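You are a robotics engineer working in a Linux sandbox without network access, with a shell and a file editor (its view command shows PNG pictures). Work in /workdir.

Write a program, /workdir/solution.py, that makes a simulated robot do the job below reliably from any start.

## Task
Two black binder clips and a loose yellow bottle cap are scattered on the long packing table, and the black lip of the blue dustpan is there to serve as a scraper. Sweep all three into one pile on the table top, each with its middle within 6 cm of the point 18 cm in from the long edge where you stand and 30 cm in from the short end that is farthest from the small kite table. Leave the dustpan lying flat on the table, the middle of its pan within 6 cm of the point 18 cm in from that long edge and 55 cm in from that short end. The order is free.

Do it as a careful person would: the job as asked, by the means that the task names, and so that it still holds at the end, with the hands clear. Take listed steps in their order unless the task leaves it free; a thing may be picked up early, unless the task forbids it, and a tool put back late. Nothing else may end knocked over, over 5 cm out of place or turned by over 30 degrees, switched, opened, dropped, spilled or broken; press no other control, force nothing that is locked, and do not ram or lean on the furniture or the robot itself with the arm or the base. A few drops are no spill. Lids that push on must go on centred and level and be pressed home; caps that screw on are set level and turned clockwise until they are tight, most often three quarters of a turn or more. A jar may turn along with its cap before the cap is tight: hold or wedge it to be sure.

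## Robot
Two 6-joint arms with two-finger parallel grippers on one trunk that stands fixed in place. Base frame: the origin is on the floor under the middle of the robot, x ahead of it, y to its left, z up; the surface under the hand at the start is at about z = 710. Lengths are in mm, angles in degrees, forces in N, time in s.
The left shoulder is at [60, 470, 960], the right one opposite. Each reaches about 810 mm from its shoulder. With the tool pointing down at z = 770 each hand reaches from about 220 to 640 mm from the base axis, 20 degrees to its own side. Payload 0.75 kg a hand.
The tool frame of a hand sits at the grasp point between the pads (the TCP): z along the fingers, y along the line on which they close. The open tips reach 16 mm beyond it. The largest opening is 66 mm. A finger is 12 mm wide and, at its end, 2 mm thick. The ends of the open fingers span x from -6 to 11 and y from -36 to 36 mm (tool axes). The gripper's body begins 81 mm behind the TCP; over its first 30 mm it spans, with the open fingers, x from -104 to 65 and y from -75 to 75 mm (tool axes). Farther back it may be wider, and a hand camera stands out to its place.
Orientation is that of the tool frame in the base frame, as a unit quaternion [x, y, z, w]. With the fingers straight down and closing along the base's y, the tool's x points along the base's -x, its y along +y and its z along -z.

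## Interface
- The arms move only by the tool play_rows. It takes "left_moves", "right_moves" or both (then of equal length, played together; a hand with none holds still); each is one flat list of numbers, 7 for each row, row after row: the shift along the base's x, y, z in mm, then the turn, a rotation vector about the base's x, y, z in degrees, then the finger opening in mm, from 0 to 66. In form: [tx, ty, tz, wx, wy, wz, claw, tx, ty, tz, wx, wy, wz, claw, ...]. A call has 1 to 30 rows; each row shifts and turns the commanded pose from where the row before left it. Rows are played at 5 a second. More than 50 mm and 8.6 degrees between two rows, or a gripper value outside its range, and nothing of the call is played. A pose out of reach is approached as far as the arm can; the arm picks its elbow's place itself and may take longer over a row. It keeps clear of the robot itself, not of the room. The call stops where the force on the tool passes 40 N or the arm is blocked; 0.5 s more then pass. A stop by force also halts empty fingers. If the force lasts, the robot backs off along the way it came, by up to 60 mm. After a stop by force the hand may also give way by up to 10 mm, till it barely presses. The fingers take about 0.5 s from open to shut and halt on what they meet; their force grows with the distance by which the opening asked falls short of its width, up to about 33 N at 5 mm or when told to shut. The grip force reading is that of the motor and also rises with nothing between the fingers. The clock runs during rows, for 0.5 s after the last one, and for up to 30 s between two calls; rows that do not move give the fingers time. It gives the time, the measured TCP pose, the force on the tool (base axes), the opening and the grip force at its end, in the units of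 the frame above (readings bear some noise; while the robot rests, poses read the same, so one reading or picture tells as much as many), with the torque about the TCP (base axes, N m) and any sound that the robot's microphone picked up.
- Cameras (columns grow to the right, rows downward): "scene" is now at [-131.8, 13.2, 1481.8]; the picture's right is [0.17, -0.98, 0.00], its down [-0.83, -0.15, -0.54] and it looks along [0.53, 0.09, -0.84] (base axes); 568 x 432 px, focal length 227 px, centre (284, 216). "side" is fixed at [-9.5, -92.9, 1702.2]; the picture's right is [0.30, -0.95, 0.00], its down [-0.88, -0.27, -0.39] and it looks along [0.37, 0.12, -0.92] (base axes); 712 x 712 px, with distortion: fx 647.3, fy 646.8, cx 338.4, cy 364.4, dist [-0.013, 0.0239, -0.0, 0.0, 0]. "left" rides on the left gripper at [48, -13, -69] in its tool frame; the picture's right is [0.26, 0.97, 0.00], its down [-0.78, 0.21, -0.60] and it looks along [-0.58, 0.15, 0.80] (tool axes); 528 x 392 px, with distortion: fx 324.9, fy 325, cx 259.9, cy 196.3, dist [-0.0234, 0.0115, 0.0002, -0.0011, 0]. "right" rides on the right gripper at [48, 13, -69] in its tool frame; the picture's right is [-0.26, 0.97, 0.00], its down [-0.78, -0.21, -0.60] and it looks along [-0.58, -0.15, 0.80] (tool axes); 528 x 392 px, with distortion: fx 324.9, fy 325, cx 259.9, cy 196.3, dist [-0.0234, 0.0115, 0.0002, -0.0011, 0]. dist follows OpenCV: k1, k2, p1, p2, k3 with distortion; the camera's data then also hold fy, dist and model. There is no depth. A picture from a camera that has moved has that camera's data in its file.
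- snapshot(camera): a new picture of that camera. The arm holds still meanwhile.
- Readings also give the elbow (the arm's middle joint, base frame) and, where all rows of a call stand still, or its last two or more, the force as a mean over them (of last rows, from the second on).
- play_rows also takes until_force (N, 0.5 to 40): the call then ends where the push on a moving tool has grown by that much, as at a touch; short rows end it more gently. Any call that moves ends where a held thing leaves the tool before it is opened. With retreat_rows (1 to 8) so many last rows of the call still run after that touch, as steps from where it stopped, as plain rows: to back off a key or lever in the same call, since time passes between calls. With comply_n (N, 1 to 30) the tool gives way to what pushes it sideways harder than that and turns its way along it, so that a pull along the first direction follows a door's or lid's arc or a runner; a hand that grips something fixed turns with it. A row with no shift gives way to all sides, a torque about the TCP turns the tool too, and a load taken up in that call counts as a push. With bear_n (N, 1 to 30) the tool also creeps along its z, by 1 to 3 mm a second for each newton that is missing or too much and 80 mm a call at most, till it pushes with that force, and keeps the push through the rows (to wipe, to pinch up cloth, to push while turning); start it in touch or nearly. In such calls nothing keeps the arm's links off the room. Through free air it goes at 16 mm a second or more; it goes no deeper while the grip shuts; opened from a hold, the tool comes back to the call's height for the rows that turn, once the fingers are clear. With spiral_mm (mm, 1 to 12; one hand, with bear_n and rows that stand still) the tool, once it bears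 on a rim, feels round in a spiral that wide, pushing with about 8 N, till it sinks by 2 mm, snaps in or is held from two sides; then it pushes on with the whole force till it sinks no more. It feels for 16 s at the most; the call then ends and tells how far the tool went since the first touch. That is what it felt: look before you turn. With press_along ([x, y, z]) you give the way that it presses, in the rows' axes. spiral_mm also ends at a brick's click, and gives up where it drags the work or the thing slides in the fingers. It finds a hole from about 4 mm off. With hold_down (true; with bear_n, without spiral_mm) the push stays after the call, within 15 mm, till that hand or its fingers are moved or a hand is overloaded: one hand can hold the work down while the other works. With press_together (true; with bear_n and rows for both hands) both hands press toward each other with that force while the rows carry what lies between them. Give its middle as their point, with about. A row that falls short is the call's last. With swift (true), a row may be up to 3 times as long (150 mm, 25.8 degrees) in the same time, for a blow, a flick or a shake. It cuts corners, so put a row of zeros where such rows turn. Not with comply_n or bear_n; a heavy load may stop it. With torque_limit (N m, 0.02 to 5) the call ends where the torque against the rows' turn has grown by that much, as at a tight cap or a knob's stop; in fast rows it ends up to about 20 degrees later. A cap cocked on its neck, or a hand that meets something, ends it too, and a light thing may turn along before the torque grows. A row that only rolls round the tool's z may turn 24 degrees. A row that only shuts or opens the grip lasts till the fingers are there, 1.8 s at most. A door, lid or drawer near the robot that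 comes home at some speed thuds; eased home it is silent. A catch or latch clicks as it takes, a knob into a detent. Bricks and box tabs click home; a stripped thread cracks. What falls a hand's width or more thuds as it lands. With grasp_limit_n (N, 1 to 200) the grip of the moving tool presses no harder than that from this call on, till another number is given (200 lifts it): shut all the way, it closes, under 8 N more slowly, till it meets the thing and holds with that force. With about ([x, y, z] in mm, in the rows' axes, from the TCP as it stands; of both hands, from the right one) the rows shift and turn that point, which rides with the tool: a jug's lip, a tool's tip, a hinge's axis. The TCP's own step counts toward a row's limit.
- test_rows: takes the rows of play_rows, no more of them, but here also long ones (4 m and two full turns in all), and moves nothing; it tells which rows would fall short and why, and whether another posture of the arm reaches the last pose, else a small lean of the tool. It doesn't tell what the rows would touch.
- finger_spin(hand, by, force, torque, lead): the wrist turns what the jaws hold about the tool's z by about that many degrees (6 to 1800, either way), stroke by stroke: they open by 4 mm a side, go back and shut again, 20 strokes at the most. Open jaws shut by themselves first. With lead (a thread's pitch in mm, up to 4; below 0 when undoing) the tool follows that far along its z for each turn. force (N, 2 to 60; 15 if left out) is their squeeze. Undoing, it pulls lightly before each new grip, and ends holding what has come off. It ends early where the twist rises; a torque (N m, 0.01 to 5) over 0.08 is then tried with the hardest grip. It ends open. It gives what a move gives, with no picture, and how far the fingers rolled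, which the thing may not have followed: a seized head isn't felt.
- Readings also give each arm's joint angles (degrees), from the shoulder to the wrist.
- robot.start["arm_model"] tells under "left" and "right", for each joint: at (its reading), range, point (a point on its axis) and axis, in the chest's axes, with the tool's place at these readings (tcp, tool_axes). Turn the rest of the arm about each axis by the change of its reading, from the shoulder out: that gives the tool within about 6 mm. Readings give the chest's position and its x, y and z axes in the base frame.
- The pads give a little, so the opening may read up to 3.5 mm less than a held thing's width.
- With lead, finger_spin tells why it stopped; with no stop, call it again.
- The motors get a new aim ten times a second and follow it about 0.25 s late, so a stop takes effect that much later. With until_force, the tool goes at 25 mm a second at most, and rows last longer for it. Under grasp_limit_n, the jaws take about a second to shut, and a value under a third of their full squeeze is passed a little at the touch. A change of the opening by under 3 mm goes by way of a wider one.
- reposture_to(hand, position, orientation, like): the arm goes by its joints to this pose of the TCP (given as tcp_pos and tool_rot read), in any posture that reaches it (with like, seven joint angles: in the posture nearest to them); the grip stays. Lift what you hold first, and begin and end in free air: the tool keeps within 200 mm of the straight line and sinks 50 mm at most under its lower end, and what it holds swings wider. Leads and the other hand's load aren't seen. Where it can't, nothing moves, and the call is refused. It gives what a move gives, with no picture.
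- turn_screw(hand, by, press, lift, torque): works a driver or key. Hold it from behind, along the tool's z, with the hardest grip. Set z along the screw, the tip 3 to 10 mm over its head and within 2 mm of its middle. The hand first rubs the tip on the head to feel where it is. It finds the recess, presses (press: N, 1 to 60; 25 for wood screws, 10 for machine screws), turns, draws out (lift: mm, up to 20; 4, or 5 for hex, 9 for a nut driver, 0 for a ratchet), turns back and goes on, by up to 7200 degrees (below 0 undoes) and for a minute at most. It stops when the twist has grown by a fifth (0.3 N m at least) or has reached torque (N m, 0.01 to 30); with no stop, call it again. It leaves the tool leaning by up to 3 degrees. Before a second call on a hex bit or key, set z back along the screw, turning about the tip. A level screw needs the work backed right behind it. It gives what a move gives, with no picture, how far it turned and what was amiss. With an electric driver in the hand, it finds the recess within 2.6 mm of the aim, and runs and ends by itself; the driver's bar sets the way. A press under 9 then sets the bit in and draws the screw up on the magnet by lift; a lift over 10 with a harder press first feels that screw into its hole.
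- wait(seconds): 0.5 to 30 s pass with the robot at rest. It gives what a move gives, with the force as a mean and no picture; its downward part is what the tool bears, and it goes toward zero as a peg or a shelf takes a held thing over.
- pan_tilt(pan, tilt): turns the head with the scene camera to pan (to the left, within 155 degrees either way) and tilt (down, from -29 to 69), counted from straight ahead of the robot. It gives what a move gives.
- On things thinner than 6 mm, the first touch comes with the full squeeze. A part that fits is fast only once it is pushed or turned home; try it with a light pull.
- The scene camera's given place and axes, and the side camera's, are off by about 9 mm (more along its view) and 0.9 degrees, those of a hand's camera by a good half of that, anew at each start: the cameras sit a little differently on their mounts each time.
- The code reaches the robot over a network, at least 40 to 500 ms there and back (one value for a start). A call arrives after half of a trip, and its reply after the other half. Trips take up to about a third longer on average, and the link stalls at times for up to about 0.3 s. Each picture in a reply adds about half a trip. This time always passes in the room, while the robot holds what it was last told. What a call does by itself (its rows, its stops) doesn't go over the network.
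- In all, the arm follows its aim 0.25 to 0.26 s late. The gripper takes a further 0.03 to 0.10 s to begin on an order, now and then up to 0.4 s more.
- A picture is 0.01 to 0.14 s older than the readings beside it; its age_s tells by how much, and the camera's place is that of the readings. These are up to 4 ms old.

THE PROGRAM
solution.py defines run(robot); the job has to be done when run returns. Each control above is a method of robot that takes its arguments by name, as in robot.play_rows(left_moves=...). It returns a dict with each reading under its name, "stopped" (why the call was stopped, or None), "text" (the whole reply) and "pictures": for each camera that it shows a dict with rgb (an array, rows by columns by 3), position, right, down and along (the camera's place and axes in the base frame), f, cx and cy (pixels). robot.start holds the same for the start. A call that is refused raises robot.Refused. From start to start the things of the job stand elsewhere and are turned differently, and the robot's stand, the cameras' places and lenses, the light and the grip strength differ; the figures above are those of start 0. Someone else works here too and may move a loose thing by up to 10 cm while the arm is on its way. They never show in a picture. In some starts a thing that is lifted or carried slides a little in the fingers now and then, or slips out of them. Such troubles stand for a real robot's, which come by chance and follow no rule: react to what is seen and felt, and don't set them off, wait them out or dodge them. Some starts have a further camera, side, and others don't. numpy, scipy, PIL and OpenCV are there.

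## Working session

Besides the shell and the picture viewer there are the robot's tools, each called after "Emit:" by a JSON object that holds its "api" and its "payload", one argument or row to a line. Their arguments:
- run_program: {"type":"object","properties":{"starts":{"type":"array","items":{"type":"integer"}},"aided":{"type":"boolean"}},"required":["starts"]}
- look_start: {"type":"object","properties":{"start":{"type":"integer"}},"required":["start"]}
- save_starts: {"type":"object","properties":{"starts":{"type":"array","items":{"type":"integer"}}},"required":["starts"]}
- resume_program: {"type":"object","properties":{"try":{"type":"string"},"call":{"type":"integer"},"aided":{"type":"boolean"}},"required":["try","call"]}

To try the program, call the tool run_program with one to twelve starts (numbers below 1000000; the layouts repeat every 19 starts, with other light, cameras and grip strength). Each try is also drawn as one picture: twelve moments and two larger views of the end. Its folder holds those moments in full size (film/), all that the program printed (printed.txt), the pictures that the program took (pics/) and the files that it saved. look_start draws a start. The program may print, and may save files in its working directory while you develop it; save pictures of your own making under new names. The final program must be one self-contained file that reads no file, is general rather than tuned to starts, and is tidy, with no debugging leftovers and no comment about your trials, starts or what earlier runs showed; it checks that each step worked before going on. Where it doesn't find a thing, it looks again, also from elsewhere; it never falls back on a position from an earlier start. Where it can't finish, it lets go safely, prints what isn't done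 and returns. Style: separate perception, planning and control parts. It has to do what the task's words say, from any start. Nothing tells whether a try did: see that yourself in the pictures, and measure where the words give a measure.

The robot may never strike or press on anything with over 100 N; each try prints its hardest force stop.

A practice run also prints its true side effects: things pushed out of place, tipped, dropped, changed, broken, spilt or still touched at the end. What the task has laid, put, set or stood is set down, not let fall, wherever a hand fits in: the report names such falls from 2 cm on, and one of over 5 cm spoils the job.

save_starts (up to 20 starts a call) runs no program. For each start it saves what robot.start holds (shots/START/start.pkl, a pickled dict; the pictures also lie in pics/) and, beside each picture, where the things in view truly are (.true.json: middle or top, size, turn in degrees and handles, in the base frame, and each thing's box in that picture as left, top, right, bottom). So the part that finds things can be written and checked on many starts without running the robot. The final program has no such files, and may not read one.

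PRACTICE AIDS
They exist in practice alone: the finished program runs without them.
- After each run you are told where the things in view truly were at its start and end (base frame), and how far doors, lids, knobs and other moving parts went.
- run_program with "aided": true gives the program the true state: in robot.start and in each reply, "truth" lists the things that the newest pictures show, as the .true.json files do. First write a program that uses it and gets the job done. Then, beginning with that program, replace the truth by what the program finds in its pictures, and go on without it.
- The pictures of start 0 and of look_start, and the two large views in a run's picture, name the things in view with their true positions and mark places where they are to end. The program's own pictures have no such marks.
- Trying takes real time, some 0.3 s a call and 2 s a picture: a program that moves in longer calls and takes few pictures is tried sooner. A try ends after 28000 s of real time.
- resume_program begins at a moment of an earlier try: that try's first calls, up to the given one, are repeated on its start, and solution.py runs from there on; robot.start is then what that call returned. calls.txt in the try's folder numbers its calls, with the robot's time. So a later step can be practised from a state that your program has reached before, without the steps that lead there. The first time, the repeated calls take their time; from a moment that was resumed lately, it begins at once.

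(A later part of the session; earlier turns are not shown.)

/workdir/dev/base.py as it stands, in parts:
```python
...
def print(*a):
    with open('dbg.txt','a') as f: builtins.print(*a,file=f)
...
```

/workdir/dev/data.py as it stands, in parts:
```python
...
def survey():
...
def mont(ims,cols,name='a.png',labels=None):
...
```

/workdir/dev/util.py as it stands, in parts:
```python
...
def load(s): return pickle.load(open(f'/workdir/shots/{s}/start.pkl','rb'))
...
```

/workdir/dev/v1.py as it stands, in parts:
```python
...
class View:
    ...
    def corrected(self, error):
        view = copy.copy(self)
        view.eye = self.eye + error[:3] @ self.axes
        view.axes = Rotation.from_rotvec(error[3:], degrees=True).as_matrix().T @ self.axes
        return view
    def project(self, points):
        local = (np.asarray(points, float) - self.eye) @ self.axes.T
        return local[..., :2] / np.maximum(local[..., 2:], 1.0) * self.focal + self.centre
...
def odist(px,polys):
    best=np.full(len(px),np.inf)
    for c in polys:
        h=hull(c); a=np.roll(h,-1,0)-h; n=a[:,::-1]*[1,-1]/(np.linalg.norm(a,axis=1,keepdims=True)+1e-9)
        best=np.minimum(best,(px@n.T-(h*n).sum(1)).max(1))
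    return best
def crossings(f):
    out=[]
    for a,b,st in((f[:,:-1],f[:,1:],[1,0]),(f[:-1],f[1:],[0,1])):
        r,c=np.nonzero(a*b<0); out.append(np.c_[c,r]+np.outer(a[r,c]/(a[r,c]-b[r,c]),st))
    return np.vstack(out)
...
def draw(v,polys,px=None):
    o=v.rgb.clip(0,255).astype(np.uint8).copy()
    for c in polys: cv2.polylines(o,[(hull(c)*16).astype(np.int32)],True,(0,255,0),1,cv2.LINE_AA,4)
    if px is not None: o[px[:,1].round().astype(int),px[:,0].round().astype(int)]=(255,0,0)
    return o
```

View /workdir/pics/a.png

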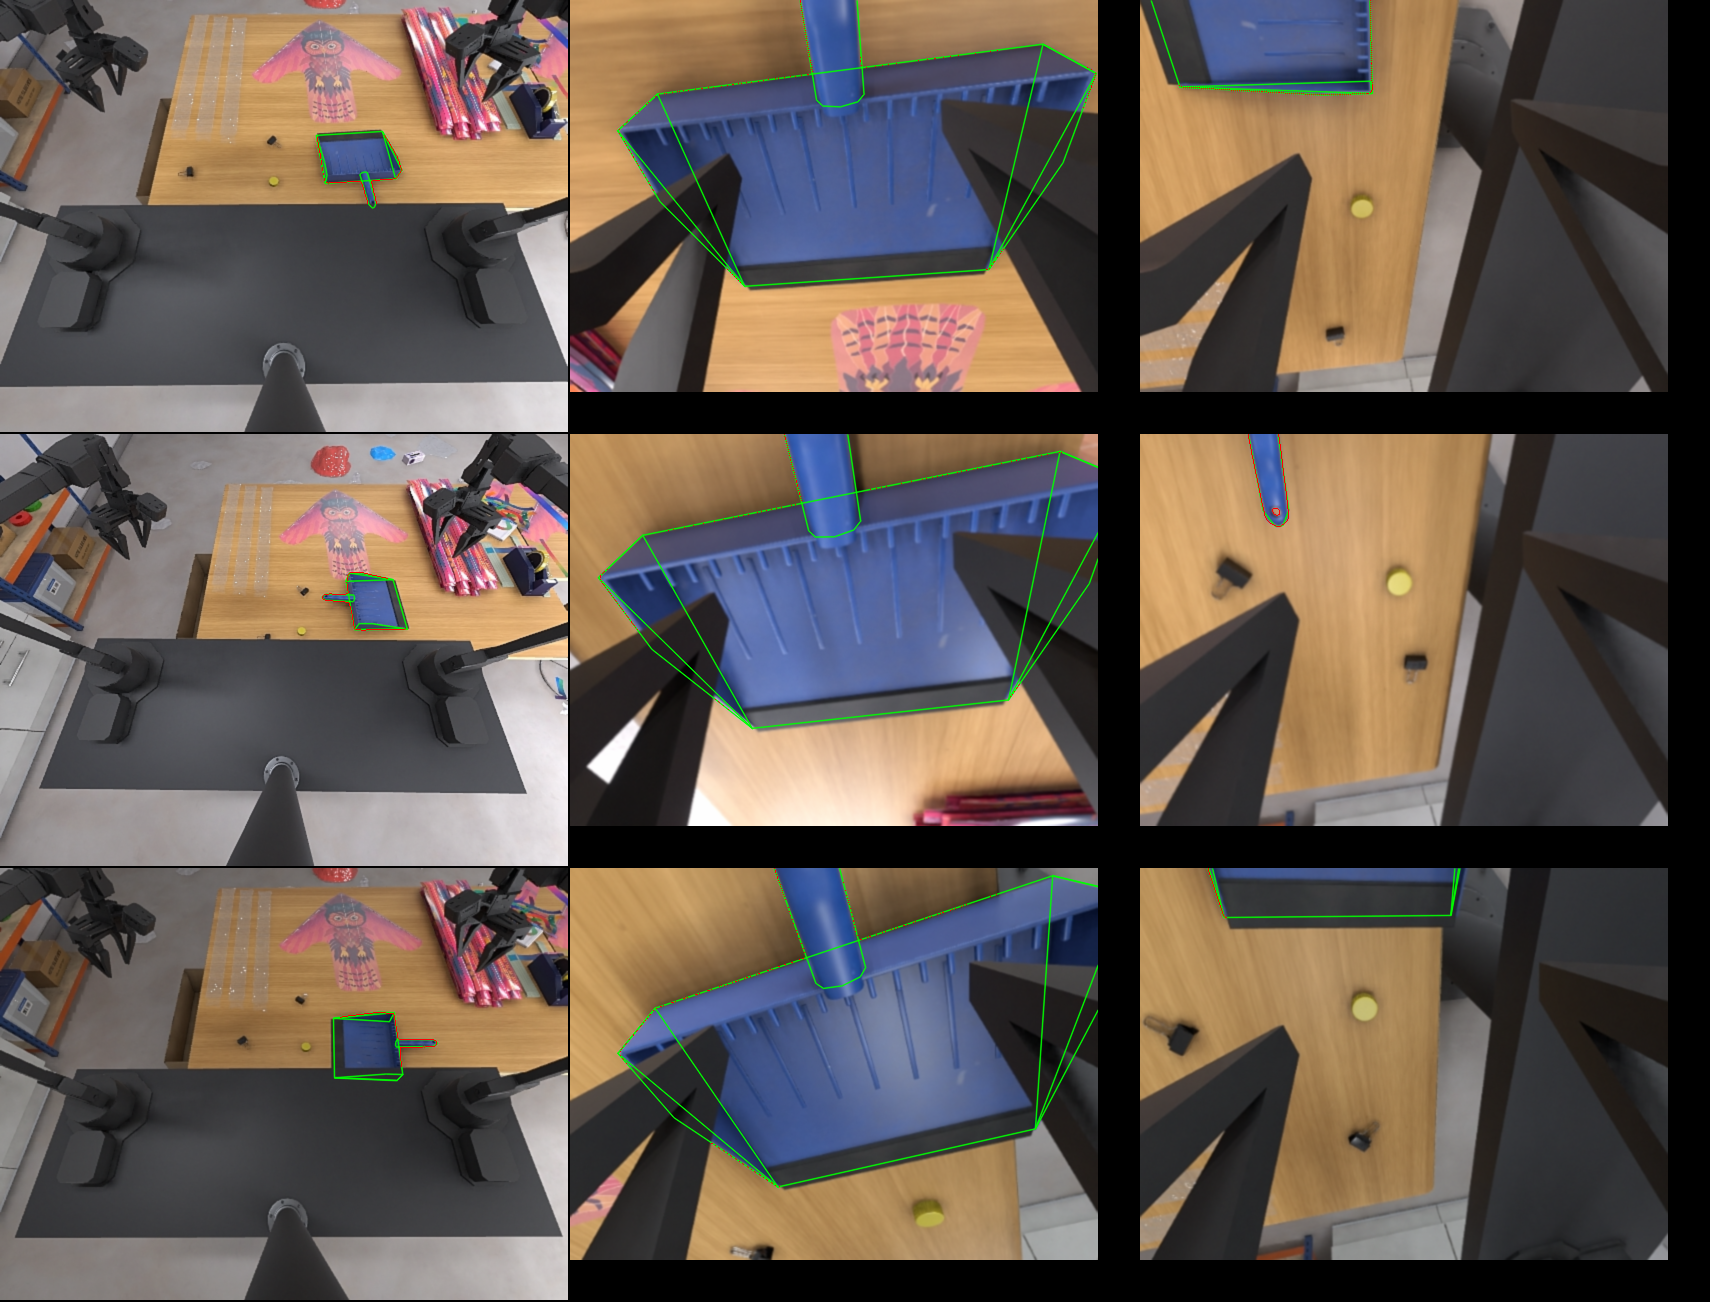

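```bash
cd /workdir/dev; cat > fing.py <<'E'
from v1 import *
from data import *
from util import load
np.set_printoptions(suppress=True,precision=1,linewidth=200)
S=survey(); obs=[]
def toolview(p,l,h):
    v=View(p); R=Rotation.from_quat(l[h+'_tool_rot']).as_matrix(); v.eye=(v.eye-l[h+'_tcp_pos'])@R; v.axes=v.axes@R; return v
def model(m,op):
    xa,xb,t,xc,xd,ye,yf=m; o=op/2
    F=np.array([[xa,o,16],[xb,o,16],[xa,o+t,16],[xb,o+t,16],[xc,o,-15],[xd,o,-15],[xc,o+ye,-15],[xd,o+yf,-15]])
    return [F,F*[1,-1,1]]
m=np.array([-6,6,2,-12,14,14,14.])
def prep(p,l,h):
    v=toolview(p,l,h); op=l[h+'_opening']
    px=crossings(v.rgb.max(2)+abs(v.rgb[...,0]-v.rgb[...,2])-150)
    tips=v.project([[0,34,16],[0,-34,16]]); d=np.linalg.norm(px[:,None]-tips,axis=2).min(1)
    px=px[(d<75)&(abs(odist(px,[v.project(f) for f in model(m,66)]))<30)]
    return h,v,px[::max(1,len(px)//150)],66
for l in [load(s) for s in range(20)]+[S[k]['start'] for k in S]:
    for h in('left','right'): obs.append(prep(l['pictures'][h],l,h))
sg=np.array([3,3,5,.3,.3,.3])
polys=lambda o,m,e:[o[1].corrected(e).project(f) for f in model(m,o[3])]
f1=lambda o,m,e:np.r_[odist(o[2],polys(o,m,e)),e/sg]
def one(o):
    e=np.zeros(6)
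    for sc in(8,1): e=least_squares(lambda e:f1(o,m,e),e,loss='cauchy',f_scale=sc).x
    return e
E=np.array([one(o) for o in obs]); M=len(m)
from scipy.sparse import lil_matrix
N=[len(o[2])+6 for o in obs]; J=lil_matrix((sum(N),len(m)+E.size)); J[:,:len(m)]=1
for i,a in enumerate(np.cumsum([0]+N[:-1])): J[a:a+N[i],len(m)+6*i:len(m)+6*i+6]=1
r=least_squares(lambda x:np.concatenate([f1(o,x[:M],x[M+6*i:M+6*i+6]) for i,o in enumerate(obs)]),np.r_[m,E.ravel()],jac_sparsity=J,loss='cauchy',max_nfev=200,x_scale='jac')
m=r.x[:M];E=np.array([one(o) for o in obs]); print(m,r.cost)
for j in(0,1): print(E[j::2].mean(0),E[j::2].std(0))
for i,k in enumerate(S):
    o=prep(S[k]['right_pre'],S[k]['right_pre']['reading'],'right'); e=one(o); j=41+2*i
    print(k,E[j],e,(abs(f1(obs[j],m,E[j]))<1).mean().round(2),(abs(f1(o,m,e))<1).mean().round(2))
mont([draw(o[1],polys(o,m,e),o[2]) for o,e in list(zip(obs,E))[:6]],3)
E
time python3 fing.py
```

```text
[-4.1  5.9  0.8 -9.9 13.7 11.4 13.5] 10431.64832918598
[ 8.2 -0.1  3.3 -1.2 -5.2 -0.7] [13.2  7.1 10.9  4.4  9.3  2.7]
[-5.   1.8 -1.1 -1.5  2.5 -1.1] [15.1  8.4 13.2  5.9 10.1  3.4]
95 [-13.9   8.4  -3.9  -0.3   6.7  -3. ] [-4.6  5.6 -4.  -0.3  1.7  0.4] 0.71 0.62
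96 [-1.4 -0.8  7.  -1.4  0.   0.8] [-6.7  2.4  7.4 -0.1  3.   0.7] 0.6 0.7
97 [  6.5   6.4 -12.3  -0.1  -0.6   3. ] [-4.3  2.1 12.2 -0.1  1.6  0.3] 0.58 0.62
98 [  1.4  -4.  -12.   -2.3  -0.3   0.7] [  8.4   6.1 -10.1   0.4  -4.    5.6] 0.66 0.36
99 [-9.1 -0.2 -5.6 -1.2  3.1 -0.2] [-1.6  0.9 -0.8 -0.  -0.4  1.3] 0.48 0.41
100 [-0.6 12.  -9.8  0.9  0.1  2.6] [-19.2   1.4  -4.6  -5.2  10.6   0. ] 0.35 0.33
101 [-7.6  0.4 -2.9 -1.7  4.1  0.6] [-30.8   9.   -4.6   0.   15.2  -1.4] 0.83 0.28
102 [-9.9  3.8 -2.5 -0.7  7.5 -2.5] [-15.2   5.1 -13.8  -1.5   8.5  -2.1] 0.45 0.33
103 [-4.6 -0.6 12.3 -1.6  1.5 -0. ] [ 23.6  11.2 -14.    1.1  -9.2   1.1] 0.71 0.29
104 [ -0.1  19.9 -14.7  10.   -0.8  -3. ] [-39.4   5.9  -4.7   0.2  20.5  -5.4] 0.26 0.27
105 [ 5.5 -3.2  2.1 -2.   0.2  0.2] [-2.8 -3.9 -0.6 -2.4  5.2  0.6] 0.86 0.86
106 [-11.7   9.  -20.5  -1.3   5.9  -0.4] [-15.1   0.1 -10.2  -4.7   9.8   0.4] 0.49 0.29
107 [-50.5  -9.4  17.7 -10.1  31.   -4.1] [-0.5  0.5 -6.2  0.3  0.1  0.6] 0.23 0.48
108 [-15.9  -0.6 -12.4  -1.    6.9  -1.9] [  5.3  23.8 -12.3  12.   -3.   -1.9] 0.46 0.25
109 [ 34.4  -1.9  43.6   9.  -32.7 -16.8] [-1.7  5.   9.2  0.1 -0.  -0.9] 0.15 0.31
110 [-45.1  11.5  -1.2   1.4  26.1  -3. ] [  8.2   7.  -13.7   0.   -1.9   1.6] 0.29 0.21
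111 [-23.5   5.6  -1.8  -0.3  12.2  -8.1] [-8.5 -5.1 -1.1 -2.1  3.5  0. ] 0.54 0.57
112 [-4.6  4.3  3.  -1.   3.2  0.9] [-6.   2.4 -0.1 -2.6  4.2  1. ] 0.86 0.47
113 [ -0.9  -5.3 -10.3  -2.   -0.    0.1] [  1.7   7.9 -20.6   0.2  -0.    0.6] 0.84 0.24
real	0m32.808s
user	0m52.724s
sys	0m0.821s
```

View /workdir/pics/a.png

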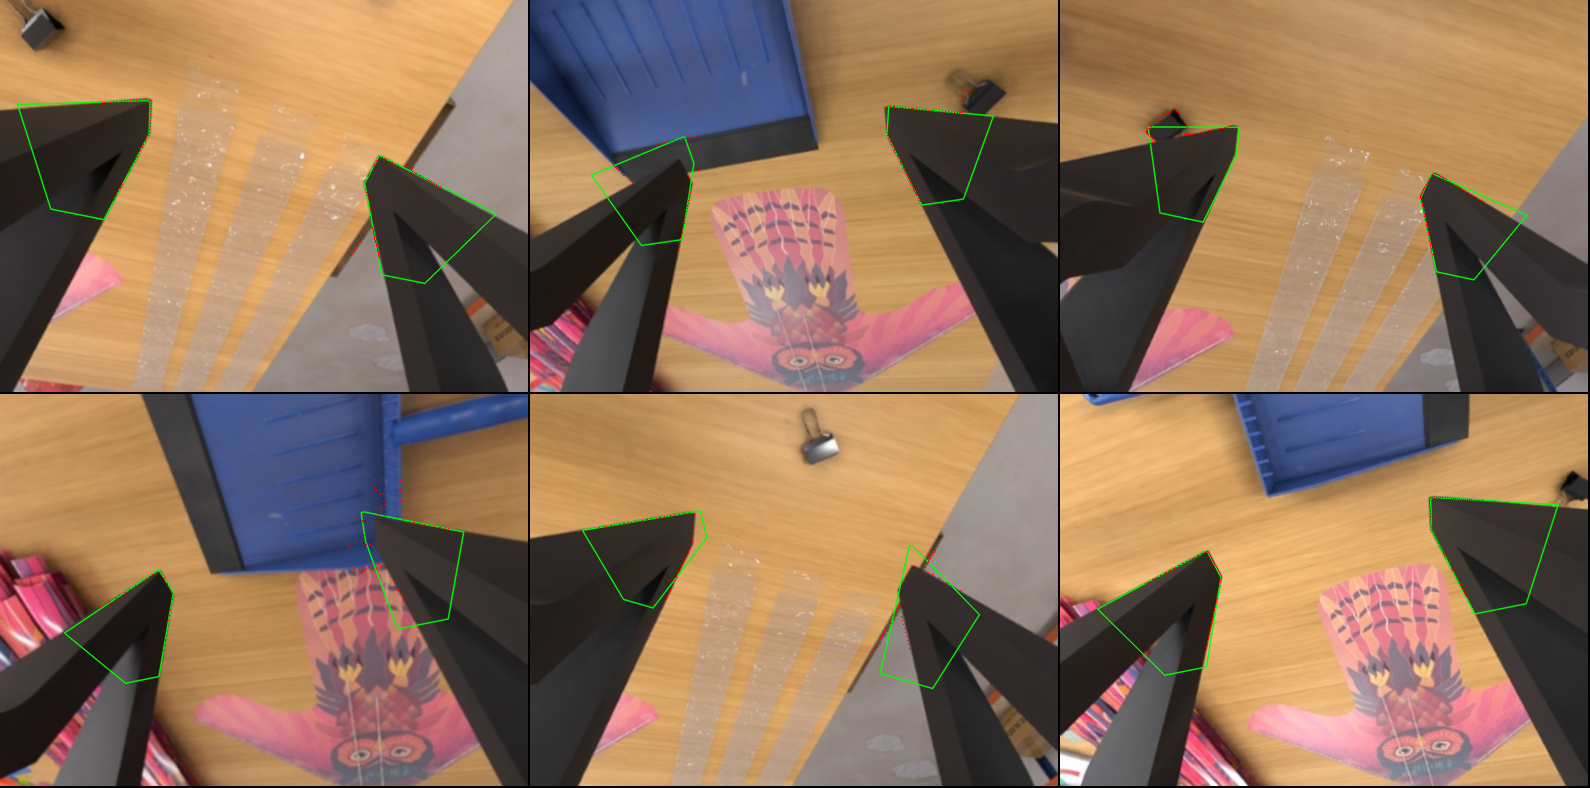

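```bash
cd /workdir/dev; python3 - <<'E'
s=open('fing.py').read()
s=s.replace("px=crossings(v.rgb.max(2)+abs(v.rgb[...,0]-v.rgb[...,2])-150)","d=v.rgb[...,0]-v.rgb[...,2]; fm=ndimage.binary_opening((d>-22)&(d<48)&(v.rgb.max(2)<115),np.ones((5,5))); px=crossings(ndimage.gaussian_filter(fm*1.,1)-.5)")
s=s.replace("sg=np.array([3,3,5,.3,.3,.3])","sg=np.array([3,3,5,.3,.3,.3])/3\nrob=lambda r,s:np.sign(r)*np.sqrt(np.log1p((r/s)**2))")
s=s.replace("f1=lambda o,m,e:np.r_[odist(o[2],polys(o,m,e)),e/sg]","f1=lambda o,m,e,sc=1:np.r_[rob(odist(o[2],polys(o,m,e)),sc),e/sg]")
s=s.replace("for sc in(8,1): e=least_squares(lambda e:f1(o,m,e),e,loss='cauchy',f_scale=sc).x","for sc in(10,3,1): e=least_squares(lambda e:f1(o,m,e,sc),e).x")
s=s.replace("loss='cauchy',max_nfev","max_nfev")
open('fing.py','w').write(s)
E
time python3 fing.py
```

```text
[ -1.3   7.9  -1.8 -10.1  14.9  -0.   11.5] 6776.82506480622
[ 0.7 -1.   4.1  0.  -0.   0. ] [2.9 2.2 4.6 0.1 0.1 0.2]
[ 0.4 -0.3  2.2  0.   0.   0.1] [2.5 2.9 5.9 0.1 0.1 0.2]
95 [-1.8  2.   1.3 -0.1  0.   0.1] [-1.9  2.5  1.1 -0.1  0.   0.1] 0.77 0.92
96 [-2.1 -1.5 10.8  0.  -0.   0.1] [-2.1 -0.6 11.7  0.1  0.   0.2] 0.98 0.99
97 [-2.5 -1.7 15.5 -0.   0.  -0.1] [ 2.6  1.9 -0.5  0.   0.1  0.1] 0.98 0.49
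98 [-0.8 -2.9 -5.3 -0.   0.  -0.2] [-1.1 -2.  -3.4  0.   0.1 -0.2] 0.83 0.98
99 [-1.8 -2.6  3.1  0.1 -0.   0.1] [-2.8 -2.3  3.9  0.1 -0.   0. ] 0.79 0.62
100 [ 3.1  6.3  4.9 -0.   0.1  0.2] [ 2.1  6.4  3.6 -0.1  0.2  0.3] 0.94 0.95
101 [-0.4  0.2  1.1 -0.   0.   0.1] [-0.9  0.2  1.5 -0.   0.   0. ] 0.92 0.94
102 [ 3.3 -1.3  3.8  0.   0.1  0.4] [ 3.2 -1.7  2.2  0.   0.1  0.3] 0.98 0.83
103 [  5.    3.6 -10.8  -0.    0.1   0.1] [ 2.1  2.3 -0.5 -0.1  0.   0.3] 0.45 0.4
104 [-1.7 -4.2 -7.8  0.1 -0.   0.4] [-1.  -4.7 -8.2  0.1  0.   0.6] 0.78 0.98
105 [ 4.6 -2.4  5.9  0.   0.2 -0. ] [ 5.4 -3.5  4.8  0.   0.2 -0.1] 0.98 0.98
106 [ 3.   3.  -2.1  0.   0.1  0.4] [ 2.7  1.9 -2.8  0.   0.1  0.3] 0.96 0.96
107 [-0.6 -4.2 -1.3  0.1  0.   0. ] [-0.8 -3.2 -0.7  0.1 -0.  -0. ] 0.94 0.99
108 [-2.2 -3.7 -6.9  0.2 -0.1  0.3] [-0.7 -3.  -6.3  0.1  0.   0.2] 0.97 0.91
109 [ 0.4  1.8 11.4 -0.  -0.   0.2] [ 4.3  2.5  3.7 -0.   0.1  0.2] 0.26 0.36
110 [ 4.1 -0.9 -5.1  0.2  0.1  0.5] [ 3.6 -0.6 -5.6  0.2  0.1  0.3] 0.79 0.75
111 [-0.9 -5.4  3.7 -0.   0.1 -0.2] [-2.4 -4.9  3.5 -0.   0.  -0.2] 0.99 0.98
112 [ 0.1  3.3  6.1 -0.   0.1  0.1] [ 0.5  1.9  5.4 -0.   0.1  0. ] 0.97 0.98
113 [-1.7 -4.2 -5.5  0.1  0.  -0.1] [  3.8   5.7 -10.5  -0.1   0.   -0. ] 0.88 0.2
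real	0m30.413s
user	0m49.011s
sys	0m0.471s
```

```bash
cd /workdir/dev; python3 - <<'E'
s=open('fing.py').read()
s=s.replace("    e=np.zeros(6)\n    for sc in(10,3,1)","    e=min([np.array([a,b,c,0,0,0.]) for a in range(-6,7,2) for b in range(-6,7,2) for c in range(-10,11,5)],key=lambda e:(f1(o,m,e,4)**2).sum())\n    for sc in(3,1)")
s=s.replace("m=np.array([-6,6,2,-12,14,14,14.])","m=np.array([-2.5,7.5,1,-10,14,16,12.])").replace("[xc,o+ye,-15]","[xc,o+yf,-15]").replace("[[xa,o,16],[xb,o,16],[xa,o+t,16],[xb,o+t,16]","[[xa,o,ye],[xb,o,ye]")
s=s.replace("(d<75)","(d<65)").replace("))<30)","))<36)")
open('fing.py','w').write(s)
E
time python3 fing.py
```

```text
[-2.3  7.9  1.  -8.3 14.8 16.9 13.1] 8073.108471808293
[ 0.5 -0.4  0.8  0.  -0.1 -0.1] [3.1 2.1 5.3 0.1 0.1 0.2]
[ 0.1  0.3 -0.2  0.   0.1  0.2] [2.4 2.9 6.6 0.1 0.1 0.2]
95 [-1.8  3.  -2.7 -0.1  0.   0.1] [-2.   3.4 -2.6 -0.   0.1  0.1] 0.66 0.73
96 [-2.1 -0.7  7.3  0.1  0.   0.2] [-2.   0.2  8.2  0.1  0.   0.3] 0.97 0.9
97 [-2.5 -0.9 12.2  0.   0.   0. ] [-2.  -0.3 13.   0.   0.  -0. ] 0.96 0.97
98 [-0.9 -2.3 -8.9 -0.   0.  -0.2] [-0.9 -1.3 -7.6 -0.   0.1 -0.1] 0.75 0.95
99 [-1.8 -1.8 -0.8  0.1 -0.   0.2] [-2.9 -1.6  0.   0.1 -0.   0.1] 0.8 0.61
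100 [ 2.8  7.5  1.5 -0.   0.3  0.2] [ 2.4  7.5 -0.1 -0.1  0.1  0.5] 0.72 0.8
101 [-0.5  1.1 -2.8 -0.   0.1  0.2] [-0.8  1.1 -2.7 -0.   0.   0.1] 0.88 0.86
102 [ 3.4 -0.6  0.1  0.1  0.1  0.4] [ 3.6 -1.1 -1.   0.1  0.1  0.4] 0.8 0.71
103 [-2.6 -0.3 12.6  0.   0.1 -0.1] [-2.5 -0.1 12.2  0.   0.1 -0.1] 0.68 0.62
104 [ -1.5  -3.4 -12.2   0.1  -0.    0.5] [ -0.8  -3.9 -12.5   0.2   0.    0.6] 0.77 0.94
105 [ 5.1 -1.7  1.9  0.   0.1  0.1] [ 6.  -2.8  0.9  0.   0.2  0.1] 0.9 0.91
106 [ 3.   3.8 -5.9  0.   0.1  0.5] [ 2.9  2.8 -7.   0.   0.1  0.4] 0.73 0.83
107 [-0.4 -3.4 -5.7  0.1  0.   0.1] [-0.8 -2.6 -4.7  0.1  0.   0. ] 0.81 0.87
108 [ -2.1  -3.  -11.4   0.1  -0.    0.4] [ -0.6  -2.3 -10.7   0.1   0.    0.3] 0.94 0.84
109 [ 0.2  0.3 15.2 -0.   0.   0.2] [-0.2  0.3 15.9  0.   0.1  0.2] 0.6 0.75
110 [ 4.3 -0.2 -9.   0.2  0.1  0.6] [ 3.8 -0.  -9.1  0.1  0.1  0.3] 0.7 0.61
111 [-0.8 -4.7 -0.2 -0.   0.1 -0.1] [-2.3 -4.2 -0.3  0.   0.  -0.1] 0.97 0.98
112 [-0.   4.3  2.4 -0.   0.2  0.1] [ 0.5  2.9  1.8 -0.   0.2  0.1] 0.83 0.87
113 [ -1.5  -3.5 -10.2   0.    0.   -0.1] [  0.7  -3.6 -11.3   0.    0.    0. ] 0.89 0.53
real	0m13.573s
user	0m15.335s
sys	0m0.536s
```

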